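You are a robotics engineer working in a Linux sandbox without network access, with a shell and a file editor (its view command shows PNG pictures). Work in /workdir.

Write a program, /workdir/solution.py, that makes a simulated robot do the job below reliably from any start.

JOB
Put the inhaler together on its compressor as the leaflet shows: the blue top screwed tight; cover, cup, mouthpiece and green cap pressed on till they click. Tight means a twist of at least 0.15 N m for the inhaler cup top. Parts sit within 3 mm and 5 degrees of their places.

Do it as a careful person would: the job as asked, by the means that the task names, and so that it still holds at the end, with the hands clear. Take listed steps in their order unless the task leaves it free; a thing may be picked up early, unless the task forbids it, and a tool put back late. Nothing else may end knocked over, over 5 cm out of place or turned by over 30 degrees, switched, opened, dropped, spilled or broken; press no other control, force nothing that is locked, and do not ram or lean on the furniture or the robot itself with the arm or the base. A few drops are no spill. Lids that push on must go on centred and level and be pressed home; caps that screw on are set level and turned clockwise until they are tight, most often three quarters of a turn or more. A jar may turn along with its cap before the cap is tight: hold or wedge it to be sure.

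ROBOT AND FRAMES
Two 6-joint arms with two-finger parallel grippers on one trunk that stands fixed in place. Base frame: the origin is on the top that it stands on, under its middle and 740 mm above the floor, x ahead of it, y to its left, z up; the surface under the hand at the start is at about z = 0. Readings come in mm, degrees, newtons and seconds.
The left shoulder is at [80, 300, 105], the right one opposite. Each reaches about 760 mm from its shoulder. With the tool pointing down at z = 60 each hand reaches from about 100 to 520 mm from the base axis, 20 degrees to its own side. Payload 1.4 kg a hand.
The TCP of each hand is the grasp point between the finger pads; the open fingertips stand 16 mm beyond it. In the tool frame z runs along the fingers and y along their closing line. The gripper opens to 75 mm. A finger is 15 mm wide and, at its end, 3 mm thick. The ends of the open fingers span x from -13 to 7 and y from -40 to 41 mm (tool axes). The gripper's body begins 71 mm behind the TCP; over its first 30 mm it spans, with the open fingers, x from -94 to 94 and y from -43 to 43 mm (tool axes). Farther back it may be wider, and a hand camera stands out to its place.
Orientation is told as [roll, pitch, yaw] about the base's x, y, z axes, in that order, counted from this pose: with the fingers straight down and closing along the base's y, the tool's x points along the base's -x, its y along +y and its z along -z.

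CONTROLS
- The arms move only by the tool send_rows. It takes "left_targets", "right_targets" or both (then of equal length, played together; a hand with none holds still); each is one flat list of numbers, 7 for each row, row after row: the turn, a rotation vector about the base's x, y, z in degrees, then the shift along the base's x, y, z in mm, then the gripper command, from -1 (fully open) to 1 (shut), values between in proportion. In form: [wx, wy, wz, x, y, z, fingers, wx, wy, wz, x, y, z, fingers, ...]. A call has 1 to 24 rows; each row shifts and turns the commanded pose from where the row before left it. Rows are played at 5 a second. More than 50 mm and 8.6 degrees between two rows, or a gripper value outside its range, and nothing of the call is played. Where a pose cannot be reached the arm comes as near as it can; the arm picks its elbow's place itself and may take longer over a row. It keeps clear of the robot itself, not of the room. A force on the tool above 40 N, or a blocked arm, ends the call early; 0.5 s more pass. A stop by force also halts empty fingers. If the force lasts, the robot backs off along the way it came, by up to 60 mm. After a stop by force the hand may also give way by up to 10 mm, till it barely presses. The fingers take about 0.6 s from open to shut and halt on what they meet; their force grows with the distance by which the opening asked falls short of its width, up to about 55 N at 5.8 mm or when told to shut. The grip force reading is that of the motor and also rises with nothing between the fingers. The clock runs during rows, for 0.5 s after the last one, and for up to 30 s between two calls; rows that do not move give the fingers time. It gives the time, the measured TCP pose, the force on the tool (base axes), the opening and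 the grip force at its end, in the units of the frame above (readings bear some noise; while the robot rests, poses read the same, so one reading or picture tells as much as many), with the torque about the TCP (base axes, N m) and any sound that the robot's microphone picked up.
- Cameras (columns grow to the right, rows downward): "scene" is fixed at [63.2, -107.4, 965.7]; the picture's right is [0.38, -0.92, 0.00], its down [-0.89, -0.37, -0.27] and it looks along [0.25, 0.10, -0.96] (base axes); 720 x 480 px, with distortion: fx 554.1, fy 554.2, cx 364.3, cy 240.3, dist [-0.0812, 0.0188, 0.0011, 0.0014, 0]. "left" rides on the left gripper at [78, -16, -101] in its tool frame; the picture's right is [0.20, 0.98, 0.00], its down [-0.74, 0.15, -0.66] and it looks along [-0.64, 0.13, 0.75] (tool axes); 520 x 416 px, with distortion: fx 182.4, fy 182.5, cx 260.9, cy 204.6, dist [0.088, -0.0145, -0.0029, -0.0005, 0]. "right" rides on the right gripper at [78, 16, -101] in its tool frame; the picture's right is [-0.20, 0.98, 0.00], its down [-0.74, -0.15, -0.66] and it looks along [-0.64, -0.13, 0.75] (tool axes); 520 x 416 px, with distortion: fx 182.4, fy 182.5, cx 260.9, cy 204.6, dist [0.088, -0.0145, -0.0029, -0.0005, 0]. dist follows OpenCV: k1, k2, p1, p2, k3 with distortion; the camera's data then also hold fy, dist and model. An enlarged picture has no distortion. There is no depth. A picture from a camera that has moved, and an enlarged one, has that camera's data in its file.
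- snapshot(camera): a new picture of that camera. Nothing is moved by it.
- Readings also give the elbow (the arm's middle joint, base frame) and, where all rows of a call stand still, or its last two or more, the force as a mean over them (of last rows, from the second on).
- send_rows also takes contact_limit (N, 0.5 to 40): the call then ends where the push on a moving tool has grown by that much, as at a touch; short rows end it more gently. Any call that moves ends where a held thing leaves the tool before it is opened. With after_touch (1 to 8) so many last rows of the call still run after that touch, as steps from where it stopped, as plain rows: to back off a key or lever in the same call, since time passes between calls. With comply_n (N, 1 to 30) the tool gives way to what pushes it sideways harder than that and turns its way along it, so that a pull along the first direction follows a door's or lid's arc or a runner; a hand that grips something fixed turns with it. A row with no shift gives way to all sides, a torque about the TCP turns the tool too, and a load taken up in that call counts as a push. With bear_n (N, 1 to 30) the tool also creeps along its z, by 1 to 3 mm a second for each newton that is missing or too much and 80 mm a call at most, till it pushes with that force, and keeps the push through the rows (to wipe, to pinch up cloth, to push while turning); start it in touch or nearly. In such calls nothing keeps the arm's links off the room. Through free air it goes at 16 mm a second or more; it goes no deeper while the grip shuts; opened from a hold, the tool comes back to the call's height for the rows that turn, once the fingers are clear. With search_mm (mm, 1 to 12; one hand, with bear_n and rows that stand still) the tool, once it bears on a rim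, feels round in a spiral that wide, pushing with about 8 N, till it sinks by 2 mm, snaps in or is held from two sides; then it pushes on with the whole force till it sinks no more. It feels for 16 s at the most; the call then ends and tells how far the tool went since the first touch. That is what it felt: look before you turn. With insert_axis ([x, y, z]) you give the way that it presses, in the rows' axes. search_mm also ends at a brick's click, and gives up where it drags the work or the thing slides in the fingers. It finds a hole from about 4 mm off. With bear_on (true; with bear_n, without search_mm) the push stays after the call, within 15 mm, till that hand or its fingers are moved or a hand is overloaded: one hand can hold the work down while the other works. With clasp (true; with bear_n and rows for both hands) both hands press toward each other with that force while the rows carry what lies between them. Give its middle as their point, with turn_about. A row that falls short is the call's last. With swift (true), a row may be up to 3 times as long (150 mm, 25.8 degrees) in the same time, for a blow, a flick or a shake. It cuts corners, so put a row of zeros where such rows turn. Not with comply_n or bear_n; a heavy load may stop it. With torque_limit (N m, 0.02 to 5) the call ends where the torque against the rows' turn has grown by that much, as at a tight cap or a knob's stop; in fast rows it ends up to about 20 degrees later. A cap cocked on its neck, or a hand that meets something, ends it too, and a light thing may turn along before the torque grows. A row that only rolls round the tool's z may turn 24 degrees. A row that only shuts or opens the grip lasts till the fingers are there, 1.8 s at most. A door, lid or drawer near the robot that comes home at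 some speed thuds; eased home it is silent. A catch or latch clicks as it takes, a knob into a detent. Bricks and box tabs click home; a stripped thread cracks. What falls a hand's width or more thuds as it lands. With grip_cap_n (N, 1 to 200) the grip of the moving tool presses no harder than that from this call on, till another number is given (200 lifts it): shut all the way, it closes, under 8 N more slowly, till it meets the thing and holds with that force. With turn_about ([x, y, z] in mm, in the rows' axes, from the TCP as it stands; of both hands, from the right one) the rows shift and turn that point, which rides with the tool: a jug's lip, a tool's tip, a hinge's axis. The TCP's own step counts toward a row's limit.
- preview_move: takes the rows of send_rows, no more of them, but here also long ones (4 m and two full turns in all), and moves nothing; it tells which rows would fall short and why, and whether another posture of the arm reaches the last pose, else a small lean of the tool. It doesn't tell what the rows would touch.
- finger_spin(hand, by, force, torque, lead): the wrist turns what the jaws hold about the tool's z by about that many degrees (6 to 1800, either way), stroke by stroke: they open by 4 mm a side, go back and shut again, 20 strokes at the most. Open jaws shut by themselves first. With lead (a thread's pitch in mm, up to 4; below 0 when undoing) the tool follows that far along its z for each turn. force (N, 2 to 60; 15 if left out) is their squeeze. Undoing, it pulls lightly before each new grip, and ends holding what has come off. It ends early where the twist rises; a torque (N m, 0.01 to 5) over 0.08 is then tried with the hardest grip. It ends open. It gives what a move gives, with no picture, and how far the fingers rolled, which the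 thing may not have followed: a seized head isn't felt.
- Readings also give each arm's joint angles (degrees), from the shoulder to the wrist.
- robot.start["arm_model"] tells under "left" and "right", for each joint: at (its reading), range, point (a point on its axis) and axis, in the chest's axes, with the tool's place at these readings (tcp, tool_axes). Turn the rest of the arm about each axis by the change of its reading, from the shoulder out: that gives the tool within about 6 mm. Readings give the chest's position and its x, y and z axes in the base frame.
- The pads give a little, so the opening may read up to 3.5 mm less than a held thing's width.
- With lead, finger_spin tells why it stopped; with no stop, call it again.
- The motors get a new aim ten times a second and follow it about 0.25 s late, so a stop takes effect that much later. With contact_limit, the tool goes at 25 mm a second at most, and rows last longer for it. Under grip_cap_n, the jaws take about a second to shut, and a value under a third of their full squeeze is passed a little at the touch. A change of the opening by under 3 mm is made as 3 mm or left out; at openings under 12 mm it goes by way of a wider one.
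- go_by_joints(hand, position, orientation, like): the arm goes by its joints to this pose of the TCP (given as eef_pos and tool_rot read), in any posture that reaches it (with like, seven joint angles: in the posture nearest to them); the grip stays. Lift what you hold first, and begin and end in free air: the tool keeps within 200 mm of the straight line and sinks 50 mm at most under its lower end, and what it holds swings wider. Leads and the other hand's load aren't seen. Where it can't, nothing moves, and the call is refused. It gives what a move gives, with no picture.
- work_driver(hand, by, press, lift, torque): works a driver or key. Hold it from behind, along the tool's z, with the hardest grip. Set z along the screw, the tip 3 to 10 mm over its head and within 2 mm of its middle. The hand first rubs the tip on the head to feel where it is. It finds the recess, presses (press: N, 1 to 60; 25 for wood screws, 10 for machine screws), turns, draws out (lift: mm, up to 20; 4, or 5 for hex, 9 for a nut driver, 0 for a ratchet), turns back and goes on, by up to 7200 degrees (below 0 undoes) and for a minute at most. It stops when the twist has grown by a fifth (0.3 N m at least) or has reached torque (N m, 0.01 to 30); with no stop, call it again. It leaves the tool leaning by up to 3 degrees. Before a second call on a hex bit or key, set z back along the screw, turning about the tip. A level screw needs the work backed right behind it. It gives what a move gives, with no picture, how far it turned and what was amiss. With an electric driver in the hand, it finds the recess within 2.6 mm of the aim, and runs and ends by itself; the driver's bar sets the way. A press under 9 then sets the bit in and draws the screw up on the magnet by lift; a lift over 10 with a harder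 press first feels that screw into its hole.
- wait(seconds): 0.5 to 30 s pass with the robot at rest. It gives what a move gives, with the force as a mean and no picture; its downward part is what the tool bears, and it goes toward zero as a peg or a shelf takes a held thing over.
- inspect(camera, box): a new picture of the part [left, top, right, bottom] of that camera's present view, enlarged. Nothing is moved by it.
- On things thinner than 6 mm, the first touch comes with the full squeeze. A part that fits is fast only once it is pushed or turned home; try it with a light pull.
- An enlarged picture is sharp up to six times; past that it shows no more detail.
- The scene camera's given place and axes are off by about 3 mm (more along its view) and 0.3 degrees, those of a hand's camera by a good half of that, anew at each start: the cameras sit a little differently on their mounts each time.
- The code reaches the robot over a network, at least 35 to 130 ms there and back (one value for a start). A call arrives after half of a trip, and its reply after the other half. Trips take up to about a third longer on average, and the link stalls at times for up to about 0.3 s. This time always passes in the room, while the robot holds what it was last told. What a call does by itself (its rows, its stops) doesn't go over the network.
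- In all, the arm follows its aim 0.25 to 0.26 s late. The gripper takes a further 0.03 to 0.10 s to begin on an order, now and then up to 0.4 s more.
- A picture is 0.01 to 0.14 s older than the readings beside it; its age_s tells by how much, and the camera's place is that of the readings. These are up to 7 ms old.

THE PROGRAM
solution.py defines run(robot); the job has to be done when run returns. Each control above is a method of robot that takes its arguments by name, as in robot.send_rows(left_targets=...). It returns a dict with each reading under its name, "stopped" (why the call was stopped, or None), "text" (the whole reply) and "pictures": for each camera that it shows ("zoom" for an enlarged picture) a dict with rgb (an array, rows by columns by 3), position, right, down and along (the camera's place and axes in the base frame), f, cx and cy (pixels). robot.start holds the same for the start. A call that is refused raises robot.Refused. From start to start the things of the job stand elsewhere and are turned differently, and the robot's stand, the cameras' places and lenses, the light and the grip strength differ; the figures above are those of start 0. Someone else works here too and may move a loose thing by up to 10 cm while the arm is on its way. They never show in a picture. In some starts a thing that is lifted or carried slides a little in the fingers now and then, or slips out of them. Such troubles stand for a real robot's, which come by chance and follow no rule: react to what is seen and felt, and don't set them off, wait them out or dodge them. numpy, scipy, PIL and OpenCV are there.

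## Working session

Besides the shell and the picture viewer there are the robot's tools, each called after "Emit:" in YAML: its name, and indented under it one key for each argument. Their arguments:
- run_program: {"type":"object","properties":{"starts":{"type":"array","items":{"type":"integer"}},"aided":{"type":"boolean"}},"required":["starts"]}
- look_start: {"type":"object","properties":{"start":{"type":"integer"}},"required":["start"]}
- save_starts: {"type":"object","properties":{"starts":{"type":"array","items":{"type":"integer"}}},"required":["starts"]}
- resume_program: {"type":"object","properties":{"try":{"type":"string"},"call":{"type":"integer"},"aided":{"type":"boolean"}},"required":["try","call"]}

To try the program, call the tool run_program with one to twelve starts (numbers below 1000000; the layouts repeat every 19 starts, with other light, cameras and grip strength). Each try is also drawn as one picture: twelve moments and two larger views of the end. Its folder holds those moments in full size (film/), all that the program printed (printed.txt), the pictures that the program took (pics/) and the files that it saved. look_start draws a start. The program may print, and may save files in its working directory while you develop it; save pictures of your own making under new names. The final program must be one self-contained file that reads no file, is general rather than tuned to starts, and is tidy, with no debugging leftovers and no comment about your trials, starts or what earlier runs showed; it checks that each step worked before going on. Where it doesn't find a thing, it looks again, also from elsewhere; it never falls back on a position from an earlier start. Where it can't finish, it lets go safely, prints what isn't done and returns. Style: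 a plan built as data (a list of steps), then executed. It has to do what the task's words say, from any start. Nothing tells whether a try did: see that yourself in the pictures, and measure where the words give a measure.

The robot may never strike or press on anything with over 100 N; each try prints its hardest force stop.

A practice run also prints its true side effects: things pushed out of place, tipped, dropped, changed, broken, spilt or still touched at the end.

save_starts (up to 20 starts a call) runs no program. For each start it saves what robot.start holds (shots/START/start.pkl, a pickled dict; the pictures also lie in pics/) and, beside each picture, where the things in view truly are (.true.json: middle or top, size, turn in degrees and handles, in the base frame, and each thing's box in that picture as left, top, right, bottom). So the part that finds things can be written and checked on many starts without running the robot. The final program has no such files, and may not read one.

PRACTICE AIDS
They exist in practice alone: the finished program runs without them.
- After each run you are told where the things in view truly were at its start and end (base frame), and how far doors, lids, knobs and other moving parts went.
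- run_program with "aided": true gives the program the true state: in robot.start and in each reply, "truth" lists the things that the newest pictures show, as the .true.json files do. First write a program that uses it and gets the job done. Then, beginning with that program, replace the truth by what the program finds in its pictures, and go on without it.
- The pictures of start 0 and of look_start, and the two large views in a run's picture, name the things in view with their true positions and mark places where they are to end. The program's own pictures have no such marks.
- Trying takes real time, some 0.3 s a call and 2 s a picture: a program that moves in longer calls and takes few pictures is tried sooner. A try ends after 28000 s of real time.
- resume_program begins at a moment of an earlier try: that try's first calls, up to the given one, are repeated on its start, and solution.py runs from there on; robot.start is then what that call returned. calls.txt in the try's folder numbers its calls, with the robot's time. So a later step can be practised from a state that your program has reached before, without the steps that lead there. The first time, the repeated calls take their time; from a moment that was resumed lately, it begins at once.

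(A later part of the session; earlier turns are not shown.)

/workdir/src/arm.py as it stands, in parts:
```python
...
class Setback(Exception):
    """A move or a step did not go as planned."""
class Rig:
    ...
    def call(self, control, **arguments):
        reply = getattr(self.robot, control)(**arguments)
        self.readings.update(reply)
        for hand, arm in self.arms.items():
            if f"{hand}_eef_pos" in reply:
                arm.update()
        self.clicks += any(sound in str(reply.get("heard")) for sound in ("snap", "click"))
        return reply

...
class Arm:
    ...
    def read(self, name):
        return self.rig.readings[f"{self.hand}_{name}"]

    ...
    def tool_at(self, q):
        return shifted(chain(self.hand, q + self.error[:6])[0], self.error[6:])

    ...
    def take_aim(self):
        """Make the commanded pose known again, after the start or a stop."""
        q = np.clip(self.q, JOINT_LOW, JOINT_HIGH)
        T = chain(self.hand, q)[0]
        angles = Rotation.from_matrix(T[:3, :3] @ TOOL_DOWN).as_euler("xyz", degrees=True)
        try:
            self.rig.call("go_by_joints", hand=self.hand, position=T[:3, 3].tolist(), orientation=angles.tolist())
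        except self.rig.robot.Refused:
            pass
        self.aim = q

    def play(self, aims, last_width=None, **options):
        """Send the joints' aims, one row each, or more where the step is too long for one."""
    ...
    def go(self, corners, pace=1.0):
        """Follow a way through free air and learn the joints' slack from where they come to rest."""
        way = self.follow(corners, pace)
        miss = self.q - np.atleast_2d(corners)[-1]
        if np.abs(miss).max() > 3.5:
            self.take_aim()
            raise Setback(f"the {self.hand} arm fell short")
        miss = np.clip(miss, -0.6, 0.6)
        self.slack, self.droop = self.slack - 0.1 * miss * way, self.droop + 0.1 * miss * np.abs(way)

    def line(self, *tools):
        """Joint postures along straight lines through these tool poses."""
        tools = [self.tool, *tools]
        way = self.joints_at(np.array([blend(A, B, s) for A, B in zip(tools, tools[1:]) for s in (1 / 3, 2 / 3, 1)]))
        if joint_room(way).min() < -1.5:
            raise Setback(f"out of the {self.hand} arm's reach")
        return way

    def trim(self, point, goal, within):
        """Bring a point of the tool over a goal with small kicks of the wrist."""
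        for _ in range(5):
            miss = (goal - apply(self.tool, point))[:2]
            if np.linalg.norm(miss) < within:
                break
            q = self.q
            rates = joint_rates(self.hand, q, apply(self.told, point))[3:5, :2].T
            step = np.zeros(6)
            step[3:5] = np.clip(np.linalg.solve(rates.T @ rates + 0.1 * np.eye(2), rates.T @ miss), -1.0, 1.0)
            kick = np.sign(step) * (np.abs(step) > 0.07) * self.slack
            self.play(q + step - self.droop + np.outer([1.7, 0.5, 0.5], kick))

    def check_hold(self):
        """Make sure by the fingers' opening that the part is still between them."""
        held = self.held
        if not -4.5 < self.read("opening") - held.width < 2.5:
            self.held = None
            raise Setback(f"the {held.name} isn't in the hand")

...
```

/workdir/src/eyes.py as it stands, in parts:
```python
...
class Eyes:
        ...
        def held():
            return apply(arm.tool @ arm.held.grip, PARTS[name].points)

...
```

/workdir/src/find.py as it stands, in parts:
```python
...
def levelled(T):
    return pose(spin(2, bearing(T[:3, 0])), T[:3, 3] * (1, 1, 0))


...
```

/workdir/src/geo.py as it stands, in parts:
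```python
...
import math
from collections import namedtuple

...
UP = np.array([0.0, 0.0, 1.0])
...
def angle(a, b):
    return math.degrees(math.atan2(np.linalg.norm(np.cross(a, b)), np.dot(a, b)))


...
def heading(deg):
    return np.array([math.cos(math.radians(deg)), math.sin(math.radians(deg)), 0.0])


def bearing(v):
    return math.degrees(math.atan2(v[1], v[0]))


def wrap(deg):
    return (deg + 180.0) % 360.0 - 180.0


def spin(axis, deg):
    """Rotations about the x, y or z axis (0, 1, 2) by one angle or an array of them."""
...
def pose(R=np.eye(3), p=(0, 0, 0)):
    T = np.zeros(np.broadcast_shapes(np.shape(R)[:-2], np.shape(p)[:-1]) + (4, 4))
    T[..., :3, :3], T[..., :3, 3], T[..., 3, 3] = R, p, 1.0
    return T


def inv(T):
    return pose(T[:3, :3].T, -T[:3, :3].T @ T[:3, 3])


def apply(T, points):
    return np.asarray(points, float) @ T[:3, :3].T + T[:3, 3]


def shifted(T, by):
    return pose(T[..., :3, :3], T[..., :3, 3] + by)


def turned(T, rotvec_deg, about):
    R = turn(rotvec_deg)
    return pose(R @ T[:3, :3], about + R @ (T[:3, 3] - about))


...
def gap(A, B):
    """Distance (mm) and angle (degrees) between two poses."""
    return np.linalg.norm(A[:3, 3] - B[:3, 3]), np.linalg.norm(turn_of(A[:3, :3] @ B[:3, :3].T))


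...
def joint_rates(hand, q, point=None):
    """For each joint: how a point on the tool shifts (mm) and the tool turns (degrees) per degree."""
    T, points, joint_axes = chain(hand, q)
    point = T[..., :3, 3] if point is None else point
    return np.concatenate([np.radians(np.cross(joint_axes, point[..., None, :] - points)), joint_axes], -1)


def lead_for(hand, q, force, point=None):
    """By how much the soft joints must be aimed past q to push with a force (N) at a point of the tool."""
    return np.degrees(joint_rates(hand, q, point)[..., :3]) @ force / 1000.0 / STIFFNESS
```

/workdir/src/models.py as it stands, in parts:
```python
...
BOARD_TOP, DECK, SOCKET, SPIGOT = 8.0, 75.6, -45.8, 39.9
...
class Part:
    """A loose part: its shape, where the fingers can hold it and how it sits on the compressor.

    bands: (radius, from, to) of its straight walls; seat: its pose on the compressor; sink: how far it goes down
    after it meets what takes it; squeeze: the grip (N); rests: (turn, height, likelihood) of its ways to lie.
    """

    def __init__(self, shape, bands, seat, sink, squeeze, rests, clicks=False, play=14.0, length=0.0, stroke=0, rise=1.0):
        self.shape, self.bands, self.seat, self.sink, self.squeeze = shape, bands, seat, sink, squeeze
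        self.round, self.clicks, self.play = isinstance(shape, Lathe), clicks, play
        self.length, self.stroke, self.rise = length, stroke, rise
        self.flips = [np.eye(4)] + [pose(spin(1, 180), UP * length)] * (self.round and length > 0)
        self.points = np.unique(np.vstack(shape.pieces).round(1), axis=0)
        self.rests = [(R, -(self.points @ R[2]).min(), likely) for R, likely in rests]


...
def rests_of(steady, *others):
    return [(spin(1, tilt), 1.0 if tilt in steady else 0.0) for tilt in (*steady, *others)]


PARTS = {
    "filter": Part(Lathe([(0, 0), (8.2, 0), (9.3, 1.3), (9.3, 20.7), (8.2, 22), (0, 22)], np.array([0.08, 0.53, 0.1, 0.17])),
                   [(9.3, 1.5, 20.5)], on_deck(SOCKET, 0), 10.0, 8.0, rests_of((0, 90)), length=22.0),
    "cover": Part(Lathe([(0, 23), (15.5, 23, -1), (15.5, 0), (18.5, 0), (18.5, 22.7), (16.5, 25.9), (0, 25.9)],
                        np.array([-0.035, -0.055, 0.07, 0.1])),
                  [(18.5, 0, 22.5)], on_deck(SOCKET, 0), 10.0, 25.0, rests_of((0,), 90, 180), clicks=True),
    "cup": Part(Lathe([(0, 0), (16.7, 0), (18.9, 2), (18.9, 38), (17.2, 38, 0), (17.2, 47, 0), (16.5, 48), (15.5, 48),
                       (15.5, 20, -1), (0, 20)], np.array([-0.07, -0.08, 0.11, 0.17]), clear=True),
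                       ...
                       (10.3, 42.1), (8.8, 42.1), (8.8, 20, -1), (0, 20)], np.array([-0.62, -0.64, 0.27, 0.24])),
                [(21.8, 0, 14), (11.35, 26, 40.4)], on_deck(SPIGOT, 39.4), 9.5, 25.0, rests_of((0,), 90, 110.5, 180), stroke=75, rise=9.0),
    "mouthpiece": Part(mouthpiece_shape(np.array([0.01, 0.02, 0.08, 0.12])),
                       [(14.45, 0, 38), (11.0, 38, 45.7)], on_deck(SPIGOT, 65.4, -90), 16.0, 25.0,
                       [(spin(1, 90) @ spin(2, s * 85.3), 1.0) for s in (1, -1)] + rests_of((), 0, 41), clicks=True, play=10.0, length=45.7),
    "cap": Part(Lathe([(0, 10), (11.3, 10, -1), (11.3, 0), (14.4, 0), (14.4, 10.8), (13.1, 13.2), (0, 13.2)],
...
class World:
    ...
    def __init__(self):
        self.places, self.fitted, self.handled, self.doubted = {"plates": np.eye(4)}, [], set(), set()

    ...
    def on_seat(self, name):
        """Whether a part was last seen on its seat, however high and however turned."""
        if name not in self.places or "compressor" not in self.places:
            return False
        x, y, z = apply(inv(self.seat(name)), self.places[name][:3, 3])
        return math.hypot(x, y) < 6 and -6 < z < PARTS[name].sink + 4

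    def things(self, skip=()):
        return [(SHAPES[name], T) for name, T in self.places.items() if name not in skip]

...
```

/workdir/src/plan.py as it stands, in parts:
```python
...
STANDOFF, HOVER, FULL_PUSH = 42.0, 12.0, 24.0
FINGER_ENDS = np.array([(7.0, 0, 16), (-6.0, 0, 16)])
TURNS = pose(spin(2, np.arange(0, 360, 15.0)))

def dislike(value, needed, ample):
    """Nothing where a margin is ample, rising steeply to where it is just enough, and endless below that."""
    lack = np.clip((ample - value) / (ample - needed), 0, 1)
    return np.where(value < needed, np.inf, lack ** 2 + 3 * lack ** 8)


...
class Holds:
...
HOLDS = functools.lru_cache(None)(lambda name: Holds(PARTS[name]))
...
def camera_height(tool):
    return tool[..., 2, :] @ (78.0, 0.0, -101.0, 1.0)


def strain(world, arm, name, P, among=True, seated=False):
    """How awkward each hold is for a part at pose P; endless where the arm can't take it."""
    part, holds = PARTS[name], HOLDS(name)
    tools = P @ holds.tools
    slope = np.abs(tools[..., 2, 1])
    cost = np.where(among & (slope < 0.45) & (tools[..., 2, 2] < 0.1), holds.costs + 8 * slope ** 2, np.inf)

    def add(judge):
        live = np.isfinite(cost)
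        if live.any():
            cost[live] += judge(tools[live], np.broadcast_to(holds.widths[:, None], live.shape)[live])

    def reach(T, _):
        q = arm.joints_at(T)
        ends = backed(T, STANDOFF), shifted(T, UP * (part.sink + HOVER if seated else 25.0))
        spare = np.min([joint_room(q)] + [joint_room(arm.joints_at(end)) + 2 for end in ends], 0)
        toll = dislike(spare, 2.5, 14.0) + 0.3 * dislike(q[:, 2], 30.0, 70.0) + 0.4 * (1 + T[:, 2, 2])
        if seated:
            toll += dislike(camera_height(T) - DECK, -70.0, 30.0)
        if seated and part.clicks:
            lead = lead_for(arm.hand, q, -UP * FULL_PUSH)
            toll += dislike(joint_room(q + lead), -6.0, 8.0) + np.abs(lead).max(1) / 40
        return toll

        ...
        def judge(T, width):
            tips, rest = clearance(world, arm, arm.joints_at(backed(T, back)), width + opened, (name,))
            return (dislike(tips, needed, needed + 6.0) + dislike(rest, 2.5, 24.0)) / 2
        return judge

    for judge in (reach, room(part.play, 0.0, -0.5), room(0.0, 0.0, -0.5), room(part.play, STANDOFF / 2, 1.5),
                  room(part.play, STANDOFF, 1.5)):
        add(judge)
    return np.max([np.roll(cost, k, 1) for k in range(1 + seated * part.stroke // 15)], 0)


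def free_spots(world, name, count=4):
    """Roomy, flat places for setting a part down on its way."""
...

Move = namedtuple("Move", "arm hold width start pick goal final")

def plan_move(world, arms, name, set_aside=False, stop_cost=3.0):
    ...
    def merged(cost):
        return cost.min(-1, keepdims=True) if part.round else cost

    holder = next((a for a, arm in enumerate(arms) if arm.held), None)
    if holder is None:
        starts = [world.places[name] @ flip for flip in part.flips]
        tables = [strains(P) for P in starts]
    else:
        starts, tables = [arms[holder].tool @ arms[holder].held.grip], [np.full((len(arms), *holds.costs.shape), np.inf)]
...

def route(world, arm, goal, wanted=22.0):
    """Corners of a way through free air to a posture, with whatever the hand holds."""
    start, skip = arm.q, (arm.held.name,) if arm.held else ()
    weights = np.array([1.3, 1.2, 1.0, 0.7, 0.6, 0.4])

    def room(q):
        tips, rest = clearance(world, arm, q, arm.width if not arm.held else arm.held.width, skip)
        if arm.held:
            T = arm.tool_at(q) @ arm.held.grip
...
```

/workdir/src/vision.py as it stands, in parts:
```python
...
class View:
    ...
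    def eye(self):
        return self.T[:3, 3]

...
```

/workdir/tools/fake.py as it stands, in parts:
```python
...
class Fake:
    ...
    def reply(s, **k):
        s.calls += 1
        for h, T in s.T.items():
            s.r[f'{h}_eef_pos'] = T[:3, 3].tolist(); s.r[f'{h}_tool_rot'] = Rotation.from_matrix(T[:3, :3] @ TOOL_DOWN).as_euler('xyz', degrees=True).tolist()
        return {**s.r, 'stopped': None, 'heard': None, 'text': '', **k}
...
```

```bash
cd /workdir && for p in filter cover cup cone top cap; do echo "== $p"; for s in 21 23 24 26 27 28 38; do awk -v P=$p '/plan /{for(i=1;i<=NF;i++) if($i=="plan")p=$(i+1)} p==P && /push (-|6|9) /{s=$0; sub(/.*push /,"",s); gsub(/[][]/," ",s); split(s,a," "); printf "%s%s/%s ", (a[1]=="-"?"":"[" a[1] "N]"), a[4], a[8]} END{print ""}' runs/018_start$s/log.txt; done; done
```

```text
== filter
0.6/0.8 0.5/0. 
2.9/2. 1./0.8 
2.7/1. 0.2/1.4 
1.6/3. 0.6/1.9 
5.2/1.8 3./2.3 
8.1/3.8 14.6/-1.3 6.6/2.8 14.9/-2.5 6.6/4. 13.3/-1.8 8.4/3.7 13.8/-2.9 8.1/5. 12.3/-1.6 8.2/5. 13.6/-0.9 4.8/0.7 1.5/3.2 
2.9/2.3 0.5/2.1 
== cover
1.6/2.3 0.7/6.2 [6N]-0.4/9.6 [9N]-0.9/13.4 
4.1/2.2 1.9/1.8 [6N]-1./7.4 [9N]-1.7/10.5 
2.9/1.7 1.5/1.7 [6N]-0.8/8.6 [9N]-1.4/7.4 
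4.2/1.3 1.1/2. [6N]-1.1/7.1 [9N]-1.6/10.3 
2.6/0.8 1.2/2.7 [6N]0.2/6.7 [9N]-0.7/7.2 
3./1.6 3.1/1.3 [6N]-0.1/6.8 [9N]-1.2/8.9 
1.4/2.8 0.6/3.2 [6N]-1./7.7 [9N]-1.7/10.1 
== cup
3.8/2.2 -0.1/2.8 [6N]-2./7.5 [9N]-2.5/11.9 
8.6/4.3 8.2/7. [6N]-3./8.7 
2.2/1.6 2.9/1.9 [6N]-0.1/6. [9N]-1.2/8.5 
3.5/3.1 1.8/3. [6N]0.7/8.4 [9N]-0.2/11.7 
6.7/1.9 1.7/0.9 [6N]-1.9/5.9 [9N]-2.9/7.6 
5.5/1.5 1.4/1.9 [6N]-0.8/8.9 [9N]-1.5/11. 
4.9/2.2 2.6/1.3 [6N]-0.8/6.7 [9N]-1.5/11.2 
== cone
29.2/4.8 36./-3.8 29.6/4.9 36.7/-4.8 29.2/4.9 35.6/-3.5 23.9/2.9 0.8/3.3 
24.3/2.2 0.7/1.6 
21./3.2 -0.6/2. 
29.8/6.4 38.1/-3.2 25./2.4 -0.8/3.1 
23./2.3 0.1/1.4 
22.4/1.9 1./2.6 
22.7/3.7 -0.1/2.8 
== top
7.5/3.3 
6.6/7.4 
7.3/5.7 
7.5/4.3 
7./5.4 
8.7/4.6 
7.9/3.8 
== cap
2.3/2.4 0.6/2.8 [6N]-0.2/7.3 [9N]-1./8.4 
1.2/4.2 0.5/4.9 [6N]-1.2/7.2 [9N]-1.9/9.5 
0.9/2.5 0.8/3.4 [6N]-0.6/7.8 [9N]-1.9/8.2 
1.4/3.9 1.4/-1.4 [6N]-0./5. [9N]-0.6/6.5 
0.3/4. 0.2/5.7 [6N]-1.6/6.5 [9N]-2.2/8.4 
1.6/3.6 1.2/2.6 [6N]-0.2/8.7 [9N]-1.2/11.8 
0.9/4.7 4.4/-2.7 [6N]-0.4/1.2 [9N]-1.2/4.1 
```

```bash
cd /workdir && cp -r src src_bak_018 && python - <<'E'
def sub(path, old, new, count=1):
    s=open(path).read()
    assert old in s, (path, old[:60])
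    open(path,'w').write(s.replace(old,new) if count==0 else s.replace(old,new,count))
def between(path, a, b, new):
    s=open(path).read(); i=s.index(a); j=s.index(b,i)
    open(path,'w').write(s[:i]+new+s[j:])

# ---- models
m='src/models.py'
between(m,'    bands: (radius, from, to)','        self.flips =','''    bands: (radius, from, to) of its straight walls; seat: its pose on the compressor; squeeze: the grip (N);
    rests: (turn, height, likelihood) of its ways to lie. Heights over the seat: clear, of what stands there;
    sink, of the rim that takes it; rise, of where it rests before it is pressed or screwed home.
    """

    def __init__(self, shape, bands, seat, sink, squeeze, rests, clicks=False, play=14.0, length=0.0, stroke=0,
                 rise=1.0, clear=0.0):
        self.shape, self.bands, self.seat, self.sink, self.squeeze = shape, bands, seat, sink, squeeze
        self.round, self.clicks, self.play = isinstance(shape, Lathe), clicks, play
        self.length, self.stroke, self.rise, self.clear = length, stroke, rise, max(clear, sink)
''')
sub(m,"rests_of((0,), 90, 180), clicks=True),\n    \"cup\"","rests_of((0,), 90, 180), clicks=True, clear=22.0),\n    \"cup\"")
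sub(m,"stroke=75, rise=9.0)","stroke=75, rise=9.0, clear=23.0)")
sub(m,"clicks=True, play=10.0, length=45.7)","clicks=True, play=10.0, length=45.7, rise=7.0)")
sub(m,'''    def things(self, skip=()):''','''    def stands(self, name, high):
        """Whether a part was last seen upright on its seat, and no higher than this."""
        if not self.on_seat(name):
            return False
        off = inv(self.seat(name)) @ self.places[name]
        return math.hypot(*off[:2, 3]) < 3 and off[2, 3] < high and angle(off[:3, 2], UP) < 7

    def yaw_left(self, name, T):
        """By how much a part at pose T has yet to turn clockwise."""
        return 0.0 if PARTS[name].round else wrap(bearing(T[:3, 0]) - bearing(self.seat(name)[:3, 0]))

    def is_home(self, name):
        return self.stands(name, 2.8) and abs(self.yaw_left(name, self.places[name])) < 4

    def righted(self, name):
        """Where a part is. One that stands on its seat is upright and centred, whatever the picture says."""
        T = self.places[name]
        if not self.stands(name, PARTS[name].sink + 3):
            return T
        seat = self.seat(name)[:3, 3]
        return pose(levelled(T)[:3, :3], seat + UP * max(0.0, T[2, 3] - seat[2]))

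    def things(self, skip=()):''')

# ---- arm
a='src/arm.py'
sub(a,'''        self.clicks += any(sound in str(reply.get("heard")) for sound in ("snap", "click"))''',
'''        heard = str(reply.get("heard"))
        self.clicks += ("snap" in heard or "click" in heard) - ("pop" in heard)''')
sub(a,'''        try:
            self.rig.call("go_by_joints", hand=self.hand, position=T[:3, 3].tolist(), orientation=angles.tolist())
        except self.rig.robot.Refused:
            pass
        self.aim = q''','''        with contextlib.suppress(self.rig.robot.Refused):
            self.rig.call("go_by_joints", hand=self.hand, position=T[:3, 3].tolist(), orientation=angles.tolist())
            self.aim = q''')
sub(a,'''        miss = self.q - np.atleast_2d(corners)[-1]
        if np.abs(miss).max() > 3.5:''','''        goal = np.atleast_2d(corners)[-1]
        miss = self.q - goal
        if np.abs(miss).max() > 3.5 or gap(self.tool, self.tool_at(goal))[0] > 14:''')
between(a,'    def trim(self','    def check_hold','''    def rates(self, point):
        """How far a point of the tool shifts for a degree of each joint."""
        return joint_rates(self.hand, self.q, apply(self.told, point))[:, :3]

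    def trim(self, point, goal, within):
        """Bring a point of the tool to a goal with short pulses, stronger ones for a joint that sticks."""
        share, weights, boost = np.array([0, 0.6, 0.35, 1, 1, 0]), np.array([1, 1, 0.15]), np.zeros(6)
        for _ in range(8):
            q, miss = self.q, goal - apply(self.tool, point)
            miss[2] *= abs(miss[2]) > 2.0
            if np.linalg.norm(miss) < within:
                break
            rates = self.rates(point) * weights
            shared = rates.T * share
            step = share * (shared.T @ np.linalg.solve(shared @ shared.T + 0.01 * np.eye(3), miss * weights))
            step = step * (np.abs(step) * np.linalg.norm(rates, axis=1) > 0.22) / max(1.0, np.abs(step).max() / 1.2)
            way = np.sign(step)
            self.play(q + step - self.droop + np.outer([1.0, 1.0, 1.0, 0.3, 0.3], way * (self.slack + boost)))
            boost += np.clip(0.6 * (q + step - self.q) * way, -0.15, 0.2)

    def dip(self, point, depth):
        """Lower a point of the tool by the shoulder alone. Friction holds the other joints, so it keeps its line."""
        turning = np.r_[np.linspace(0, depth / -self.rates(point)[1, 2], 7)[[0, 1, 2, 3, 4, 5, 6, 6, 6]]]
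        self.play(self.q - self.droop + np.outer(turning + self.slack[1], np.eye(6)[1]))

    def stir(self, point, sideways, down):
        """Urge a point of the tool round in a circle and then down (N), on top of the push that it has."""
        forces = [heading(a) * sideways for a in range(0, 361, 45)] + [-UP * down * s for s in (0, 0.5, 1, 1, 0.5, 0, 0)]
        leads = np.array([lead_for(self.hand, self.q, force, apply(self.told, point)) for force in forces])
        self.play(self.aim + leads + np.tanh(leads / 0.2) * self.slack)

''')

# ---- plan
p='src/plan.py'
between(p,'def strain(','    def add(judge)','''def strain(world, arm, name, P, costs, lift=25.0, pressing=False):
    """The costs of the holds, grown by how awkward each is for a part at pose P; endless where the arm can't."""
    part, holds = PARTS[name], HOLDS(name)
    tools = P @ holds.tools
    slope = np.abs(tools[..., 2, 1])
    cost = np.where((slope < 0.45) & (tools[..., 2, 2] < 0.1), costs + 8 * slope ** 2, np.inf)

''')
sub(p,"shifted(T, UP * (part.sink + HOVER if seated else 25.0))","shifted(T, UP * lift)")
sub(p,"""        if seated:
            toll += dislike(camera_height(T) - DECK, -70.0, 30.0)
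        if seated and part.clicks:""","""        if P[2, 3] > DECK - 6:
            toll += dislike(camera_height(T) - DECK, -70.0, 30.0)
        if pressing:""")
sub(p,"    return np.max([np.roll(cost, k, 1) for k in range(1 + seated * part.stroke // 15)], 0)\n",
'''    return cost


def swept(cost, steps):
    """The worst that each hold meets while its part is turned clockwise on its seat by some steps."""
    return np.max([np.roll(cost, k, -1) for k in range(steps + 1)], 0)
''')
between(p,'Move = namedtuple','def route(','''Move = namedtuple("Move", "arm hold width start pick goal final sweep", defaults=[0.0])


def table_stops(world, name):
    """The poses in which a part may be set down on its way."""
    part = PARTS[name]
    for spot, (R, height, steady) in itertools.product(free_spots(world, name), part.rests):
        for yaw in range(0, 360 * bool(steady), 360 if part.round and R[2, 2] > 0.99 else 45):
            P = pose(spin(2, yaw) @ R, spot + UP * height)
            yield shifted(P, (spot - apply(P, part.shape.centre)) * (1, 1, 0))


def plan_move(world, arms, name, set_aside=False):
    """The first move of the best series that takes a part to its seat, if need be with stops for a new hold.

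    The part may arrive turned any way; the less it has to turn clockwise afterwards, the better.
    """
    part, holds, stop_cost = PARTS[name], HOLDS(name), 3.0 + world.handled[name] / 2
    steps = np.arange(len(TURNS))
    turning = np.where(steps < 23, steps / 10, 0.3) * (not part.round)

    def strains(P, costs=holds.costs, **options):
        return np.array([strain(world, arm, name, P, costs, **options) for arm in arms])

    def merged(cost):
        return cost.min(-1, keepdims=True) if part.round else cost

    holder = next((a for a, arm in enumerate(arms) if arm.held), None)
    if holder is None:
        starts = [world.righted(name) @ flip for flip in part.flips]
        tables = [strains(P) for P in starts]
    else:
        starts, tables = [arms[holder].tool @ arms[holder].held.grip], [np.full((len(arms), *holds.costs.shape), np.inf)]
        tables[0][holder][arms[holder].held.hold] = 0.0
    stations, seat = starts + [world.seat(name)], len(starts)
    arrival = strains(stations[seat], 0.0, lift=part.clear + HOVER, pressing=part.clicks and part.round)
    arrival = swept(arrival, part.stroke // STEP)
    tables.append(holds.costs + np.min([np.roll(arrival, -k, -1) + turning[k] for k in steps], 0))
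    taking, fitting = merged(np.min(tables[:seat], 0)), merged(tables[seat])
    direct = (taking + fitting).min()
    if set_aside or direct > taking.min() + fitting.min() + stop_cost or not np.isfinite(direct):
        stations += table_stops(world, name)
        tables += map(strains, stations[seat + 1:])
    flat = np.array([merged(table).ravel() for table in tables])
    legs = np.array([(row + flat).min(1) for row in flat]) + stop_cost
    left, following = dijkstra(np.where(np.isfinite(legs), legs, 0), indices=seat, return_predecessors=True)
    start = np.argmin(left[:seat])
    to = seat + 1 + np.argmin(np.r_[legs[start, seat + 1:], np.inf]) if set_aside else following[start]
    if not seat <= to < len(stations) or not np.isfinite(legs[start, to]):
        raise Setback(f"no way to take the {name} to its place")
    a, k, both = np.unravel_index(np.argmin(flat[start] + flat[to]), fitting.shape)
    first, last = (tables[s][a, k].argmin() if part.round else both for s in (start, to))
    if to == seat:
        last = np.argmin(arrival[a, k] + np.roll(turning, first))
    pick, place = stations[start] @ holds.tools[k, first], stations[to] @ holds.tools[k, last]
    goal = place @ inv(pick) @ stations[start]
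    return Move(arms[a], (k, first), holds.widths[k], stations[start], pick, goal, to == seat)


def plan_turn(world, arms, name):
    """A hold from above on a part that stands on its seat, to turn it clockwise as far as it has to go, or can."""
    part, holds, P = PARTS[name], HOLDS(name), world.righted(name)
    way = 195.0 if part.stroke else (world.yaw_left(name, P) + 20) % 360 - 20
    stout = np.where(np.isclose(holds.widths, 2 * part.bands[0][0]), 0.0, np.inf)[:, None]
    own = holds.costs + 2.5 * part.clicks * (1 + holds.tools[..., 2, 2])
    needed = max(0, math.ceil((way - 4) / STEP))
    best = (np.inf,)
    for arm in arms:
        cost = strain(world, arm, name, pose(P[:3, :3], world.seat(name)[:3, 3]), stout, pressing=part.clicks)
        for steps in range(min(needed, 1), needed + 1):
            total = own + swept(cost, steps) - 0.35 * steps - 2.0 * (steps == needed and part.clicks)
            hold = np.unravel_index(np.argmin(total), total.shape)
            best = min(best, (total[hold], arm, hold, steps), key=lambda b: b[0])
    if len(best) == 1:
        raise Setback(f"no way to take hold of the {name} on its seat")
    _, arm, hold, steps = best
    sweep = way if steps == needed else STEP * steps
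    return Move(arm, hold, holds.widths[hold[0]], P, P @ holds.tools[hold], turned(P, -UP * sweep, P[:3, 3]),
                steps == needed, sweep)


''')
sub(p,"TURNS = pose(spin(2, np.arange(0, 360, 15.0)))","STEP = 15\nTURNS = pose(spin(2, np.arange(0.0, 360.0, STEP)))")
sub(m,'{"plates": np.eye(4)}, [], set(), set()','{"plates": np.eye(4)}, [], Counter(), set()')
sub('src/geo.py','from collections import namedtuple','from collections import Counter, namedtuple')
E
grep -n "def levelled" -A6 src/*.py | head -12; grep -n "handled" src/*.py
```

```text
src/find.py:52:def levelled(T):
src/find.py-53-    return pose(spin(2, bearing(T[:3, 0])), T[:3, 3] * (1, 1, 0))
src/find.py-54-
src/find.py-55-
src/find.py-56-def find_board(view):
src/find.py-57-    """The board's pose and the move that brings the view into agreement with its being level, or None."""
src/find.py-58-    colours, seen = from_above(view, BOARD_TOP)
src/eyes.py:219:        if name in world.handled:
src/eyes.py:222:        for height in (20.0, DECK + 12) if name in world.handled else (20.0,):
src/job.py:91:        world.handled.add(name)
src/models.py:135:        self.places, self.fitted, self.handled, self.doubted = {"plates": np.eye(4)}, [], Counter(), set()
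src/plan.py:152:    part, holds, stop_cost = PARTS[name], HOLDS(name), 3.0 + world.handled[name] / 2
```

```bash
cd /workdir && wc -l src/*.py && cat build.sh && cat src/job.py
```

```text
   184 src/arm.py
   155 src/debug.py
    18 src/e1.py
    31 src/e2.py
    26 src/e3.py
    23 src/e4.py
    37 src/e5.py
    20 src/e6.py
    34 src/exp_common.py
   227 src/eyes.py
   192 src/find.py
   182 src/geo.py
   325 src/job.py
   203 src/models.py
   260 src/plan.py
     1 src/two.py
   443 src/vision.py
    24 src/x1.py
    44 src/x2.py
    40 src/x3.py
  2469 total
#!/bin/bash
# build.sh [extra pieces]
cd /workdir/src; cat geo.py vision.py models.py arm.py find.py plan.py eyes.py job.py $(for f in "$@"; do echo $f.py; done) > ../solution.py; cd ..; python -c "import ast;ast.parse(open('solution.py').read())"; wc -l solution.py


# ---------------------------------------------------------------- the steps

Held = namedtuple("Held", "name grip width hold")
LOOKOUTS = ((70, 12, (290, 340, 140)), (0, 15, (290, 290, 150)), (-35, 20, (260, 170, 160)), (-80, 25, (320, 170, 170)))
ASIDES = np.array([(0, 0), (0, 0), (0, 0), (1.8, 0), (-1.8, 0), (0, 1.8), (0, -1.8), (0, 0), (3.5, 0), (-3.5, 0)])
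TRIES, TIGHT = 8, 0.25


class Job:
    def __init__(self, robot):
        self.rig, self.world = Rig(robot), World()
        self.eyes, self.arms = Eyes(self.rig, self.world), list(self.rig.arms.values())
        self.fastened, self.asides = set(), None

    # moving about and searching

    def parkings(self, arm):
        """The posture out of the way that hides least from the scene camera, and one that shows the rest."""
        postures = [np.r_[swivel, PARKED[arm.hand][1:]] for swivel in range(-110, 1, 5)]
        eye = self.eyes.lenses["scene"].eye
        hidden = np.array([robot_screen(arm.hand, q)[0].hides(eye, WORK_AREA) for q in postures])
        best = np.argmin(hidden.mean(1) + [abs(q[0] + 70) / 8000 for q in postures])
        return postures[best], postures[np.argmin((hidden * (0.1 + hidden[best])).sum(1))]

    def travel(self, arm, goal):
        arm.go(route(self.world, arm, goal), pace=1.1 if arm.held else 1.4)

    def park(self, arm, choice=0):
        goal = self.parkings(arm)[choice]
        if np.abs(arm.q - goal).max() > 5:
            self.travel(arm, goal)

    def get_ready(self):
        for arm in self.arms:
            arm.take_aim()
            arm.go([arm.joints_at(shifted(arm.tool, (-60, 0, 20))), self.parkings(arm)[0]], pace=1.4)

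    def vantages(self):
        """Cameras to look from, each brought into place as it is asked for."""
        for choice in (0, 1):
            for arm in self.arms:
                self.park(arm, choice)
            yield "scene"
        for arm in self.arms:
            s = SIDE[arm.hand]
            for yaw, lean, (x, y, z) in LOOKOUTS:
                q = arm.joints_at(pose(tool_axes(yaw * s, lean), (x, y * s, z)))
                if np.min(clearance(self.world, arm, q[None], arm.width)) > 20:
                    self.travel(arm, q)
                    yield arm.hand
            self.park(arm)

    def search(self, *names):
        def missing():
            return [name for name in names if name not in self.world.places or name in self.world.doubted]

        if missing():
            for camera in self.vantages():
                self.eyes.survey(camera, missing())
                if not missing():
                    return
            raise Setback("not found: " + ", ".join(missing()))

    # handling a part

    def reach_for(self, arm, tool, width):
        self.park(self.rig.arms[OTHER[arm.hand]])
        arm.width = min(75.0, width)
        self.travel(arm, arm.joints_at(backed(tool, STANDOFF)))

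    def take(self, name):
        """Pick a part up in a way that brings it nearer to its seat."""
        part, world = PARTS[name], self.world
        for _ in range(4):
            self.search(name)
            move = plan_move(world, self.arms, name)
            arm, was = move.arm, move.start
            world.put(name, was)
            self.reach_for(arm, move.pick, move.width + part.play + 12)
            if self.eyes.check_part(arm, name) and np.all(np.less(gap(was, world.places[name]), (10, 10))):
                break
        else:
            raise Setback(f"the {name} keeps eluding the hand")
        pick = world.places[name] @ inv(was) @ move.pick
        arm.width = move.width + part.play
        arm.go(arm.line(backed(pick, STANDOFF * 0.6), pick), pace=0.6)
        arm.trim(np.zeros(3), pick[:3, 3], 0.8)
        grip = pose((inv(move.pick) @ was)[:3, :3], (inv(arm.tool) @ world.places.pop(name))[:3, 3])
        world.handled.add(name)
        arm.fingers(0.0, part.squeeze)
        widths = np.unique(HOLDS(name).widths)
        arm.held = Held(name, grip, widths[np.argmin(np.abs(widths - 1.2 - arm.read("opening")))], move.hold)
        arm.check_hold()
        arm.go(arm.line(shifted(arm.tool, UP * (part.sink + 8 if was[2, 3] > DECK - 6 else 25))), pace=0.7)
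        self.eyes.check_grip(arm)
        return move

    def let_go(self, arm):
        """Open the fingers and draw the hand back."""
        held, arm.held = arm.held, None
        self.world.put(held.name, arm.tool @ held.grip)
        arm.fingers(held.width + PARTS[held.name].play)
        arm.go(arm.line(backed(arm.tool, STANDOFF)), pace=0.7)

    def set_down(self, arm, goal):
        self.travel(arm, arm.joints_at(shifted(goal @ inv(arm.held.grip), UP * 25)))
        self.eyes.get_bearings(arm)
        self.eyes.check_grip(arm)
        arm.follow(arm.line(shifted(goal @ inv(arm.held.grip), -UP * 1.5)), pace=0.4)
        name = arm.held.name
        self.let_go(arm)
        self.world.put(name, goal)

    def line_up(self, arm, goal):
        """Hold the part just over a place on the compressor. Gives the tool's pose that brings it there."""
        name, part = arm.held.name, PARTS[arm.held.name]
        for height in (6.0, 3.5, 3.0, 3.0, 3.0):
            self.eyes.sight_seat(arm, name)
            tool, held = goal @ inv(arm.held.grip), arm.tool @ arm.held.grip
            miss = held[:3, 3] - goal[:3, 3]
            if np.linalg.norm(miss[:2]) < 0.7 and miss[2] < part.sink + 7 and gap(held, goal)[1] < 1.6:
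                break
            arm.go(arm.line(shifted(tool, UP * (part.sink + height))), pace=0.5)
            arm.trim(arm.held.grip[:3, 3], goal[:3, 3], 0.4)
        return tool

    def lower(self, arm, goal):
        """Look at the seat from above, then lower the part onto it. Where it lands on a rim, try a little aside."""
        name, part = arm.held.name, PARTS[arm.held.name]
        tool, low = goal @ inv(arm.held.grip), part.sink + HOVER
        postures = arm.joints_at(shifted(tool, np.outer(np.linspace(np.clip(DECK + 55 - camera_height(tool), low, 90), low, 5), UP)))
        self.travel(arm, postures[np.argmax(np.minimum(joint_room(postures), 3.0))])
        ahead = unit((goal[:3, 3] - apply(arm.tool, self.eyes.mounts[arm.hand][:3, 3])) * (1, 1, 0))
        stages = [(part.sink - 8.0, part.sink - 3.5)] * (part.rise < part.sink - 4)
        stages.append((part.rise * 0.3, part.sink - 3.5 if part.clicks else part.rise + 3.0))
        for _ in range(3):
            tool = self.line_up(arm, shifted(goal, next(self.asides) @ np.array([ahead, np.cross(UP, ahead)])))
            for height, entered in stages:
                arm.follow(arm.line(shifted(tool, UP * height)), pace=0.3)
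                if (arm.tool @ arm.held.grip)[2, 3] - goal[2, 3] > entered:
                    break
            else:
                return tool
            arm.follow(arm.line(shifted(tool, UP * (part.sink + 4))), pace=0.5)
        arm.doubt = arm.doubt + 2 * DRIFT
        raise Setback(f"the {name} doesn't go onto its seat")

    def insert(self, name):
        """Take a part, change the hold on the way if need be, and lower it onto its seat."""
        for _ in range(5):
            move = plan_move(self.world, self.arms, name) if any(arm.held for arm in self.arms) else self.take(name)
            if move.goal[2, 3] < DECK / 2:
                self.set_down(move.arm, move.goal)
                continue
            tool = self.lower(move.arm, move.goal)
            if move.final:
                return move.arm, tool
            self.let_go(move.arm)
            self.eyes.check_seat(move.arm, name)
        raise Setback(f"no good hold on the {name}")

    # the three ways to fit a part

    def set_in(self, name):
        arm, _ = self.insert(name)
        self.fastened.add(name)
        self.let_go(arm)
        self.eyes.check_seat(arm, name)

    def press_on(self, name):
        heard = self.rig.clicks
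        arm, tool = self.insert(name)
        eased, lead = arm.aim, lead_for(arm.hand, arm.joints_at(tool), -UP, apply(tool, arm.held.grip[:3, 3]))
        try:
            for force in range(6, 31, 3):
                if self.rig.clicks == heard:
                    arm.play(np.linspace(arm.aim, eased + lead * force, 4)[[1, 2, 3, 3]])
            arm.play(np.linspace(arm.aim, eased, 6)[[1, 2, 3, 4, 5, 5]])
        finally:
            if self.rig.clicks > heard:
                self.fastened.add(name)
                self.let_go(arm)
        if arm.held:
            raise Setback(f"the {name} doesn't click")
        self.eyes.check_seat(arm, name)

    def stroke(self, arm, first, axis, sweep, push=0.0):
        """Turn the tool clockwise about an upright axis, till the twist rises at the most. Gives the way it took."""
        way = arm.joints_at(np.array([turned(first, -UP * a, axis) for a in np.arange(0, sweep + 1, 7.5)]))
        way = way[:np.argmax(np.r_[joint_room(way) < 1, True])]
        try:
            arm.follow(way[1:], pace=1.2, lead=lead_for(arm.hand, way[-1], -UP * push), torque_limit=TIGHT)
        except Setback:
            arm.follow(arm.line(turned(arm.tool, -UP * 7.0, axis)), pace=0.4)
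        return way[:1 + np.argmin(np.linalg.norm(way - arm.q, axis=1))]

    def twist_released(self, arm, axis, width):
        """Open the fingers. The twist that leaves the arm is the one that the part had borne."""
        def twist():
            return (arm.read("ft_torque") + np.cross(arm.tool[:3, 3] - axis, arm.read("contact_force")) / 1000)[2]

        borne = twist()
        arm.play([arm.aim], width)
        arm.play([arm.aim] * 3)
        return borne - twist()

    def screw_on(self, name):
        """Start the thread, then turn stroke by stroke. The grip slips before anything else can give."""
        part, world = PARTS[name], self.world
        seat = world.seat(name)
        axis = seat[:3, 3]
        if not self.sits(name, part.rise + 3):
            arm, tool = self.insert(name)
            try:
                self.stroke(arm, shifted(tool, UP * part.rise * 0.3), axis, part.stroke, push=2.0)
            finally:
                self.let_go(arm)
            self.eyes.check_seat(arm, name)
        for squeeze in (20.0, 20.0, 26.0, 32.0):
            if not self.sits(name, part.rise + 3):
                raise Setback(f"the {name} sits askew")
            rise = max(0.0, world.places[name][2, 3] - axis[2])
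            arm, first, sweep = plan_strokes(world, self.arms, name, part.bands[0])
            width = 2 * part.bands[0][0] + part.play
            self.reach_for(arm, shifted(first, UP * rise), width + 6)
            self.eyes.check_seat(arm, name)
            arm.width = width
            arm.go(arm.line(shifted(first, UP * rise)), pace=0.7)
            for _ in range(int(rise / PITCH * 360 / sweep) + 3):
                arm.fingers(0.0, squeeze)
                rise = max(0.0, rise - PITCH * sweep / 360)
                way = self.stroke(arm, shifted(first, UP * rise), axis, sweep)
                twist = self.twist_released(arm, axis, width)
                arm.go(way[::-1], pace=1.5)
                if twist > TIGHT:
                    break
            arm.go(arm.line(backed(arm.tool, STANDOFF)), pace=0.7)
            self.eyes.check_seat(arm, name)
            if twist > TIGHT and self.sits(name):
                self.fastened.add(name)
                return

    # checking and trying again

    def sits(self, name, high=2.8):
        """Whether a part was last seen on its seat, and no higher than this."""
        if not self.world.on_seat(name):
            return False
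        off = inv(self.world.seat(name)) @ self.world.places[name]
        facing = PARTS[name].round or abs(bearing(off[:3, 0])) < 4
        return math.hypot(*off[:2, 3]) < 3 and off[2, 3] < high and angle(off[:3, 2], UP) < 7 and facing

    def recover(self):
        """Get the hands clear after a setback; a part that is still held stays in the hand."""
        for arm in self.arms:
            with contextlib.suppress(Setback):
                if arm.held:
                    arm.check_hold()
            with contextlib.suppress(Setback):
                if not arm.held:
                    arm.fingers(max(arm.width, arm.read("opening") + 10, 30))
                if np.min(clearance(self.world, arm, arm.q[None], arm.width)) < 25:
                    arm.go(arm.line(shifted(arm.tool, UP * 30) if arm.held else backed(arm.tool, 30)), pace=0.6)

    def carry_out(self, name, action):
        """One step of the plan: do it, check it, and try again after a setback."""
        self.asides = itertools.cycle(ASIDES)
        for attempt in range(TRIES):
            try:
                self.search("compressor", *([] if any(arm.held for arm in self.arms) else [name]))
                if not (self.sits(name) and (name in self.fastened or action is Job.set_in)):
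                    self.fastened.discard(name)
                    action(self, name)
                    if not (self.sits(name) and name in self.fastened):
                        raise Setback(f"the {name} isn't home")
                self.world.fitted.append(name)
                self.world.put(name, self.world.seat(name))
                return
            except Setback as setback:
                print(f"{name}: {setback}; trying again")
                self.recover()
                if attempt % 3 == 2:
                    self.put_aside()
        raise Setback(f"the {name} could not be fitted")

    def put_aside(self):
        """Set down what a hand still holds."""
        for arm in self.arms:
            with contextlib.suppress(Setback):
                if arm.held:
                    self.set_down(arm, plan_move(self.world, self.arms, arm.held.name, set_aside=True).goal)

    def stand_down(self):
        self.put_aside()
        for arm in self.arms:
            with contextlib.suppress(Setback):
                self.park(arm)


PLAN = [
    ("filter", Job.set_in),
    ("cover", Job.press_on),
    ("cup", Job.press_on),
    ("cone", Job.set_in),
    ("top", Job.screw_on),
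    ("mouthpiece", Job.press_on),
    ("cap", Job.press_on),
]


def run(robot):
    job = Job(robot)
    try:
        job.get_ready()
        with contextlib.suppress(Setback):
            job.search("compressor", *PARTS)
        for name, action in PLAN:
            job.carry_out(name, action)
    except Setback as setback:
        print(f"Stopped: {setback}.")
    job.stand_down()
    left = [name for name, _ in PLAN if name not in job.world.fitted]
    print("Not fitted: " + ", ".join(left) if left else "The inhaler is put together.")
```

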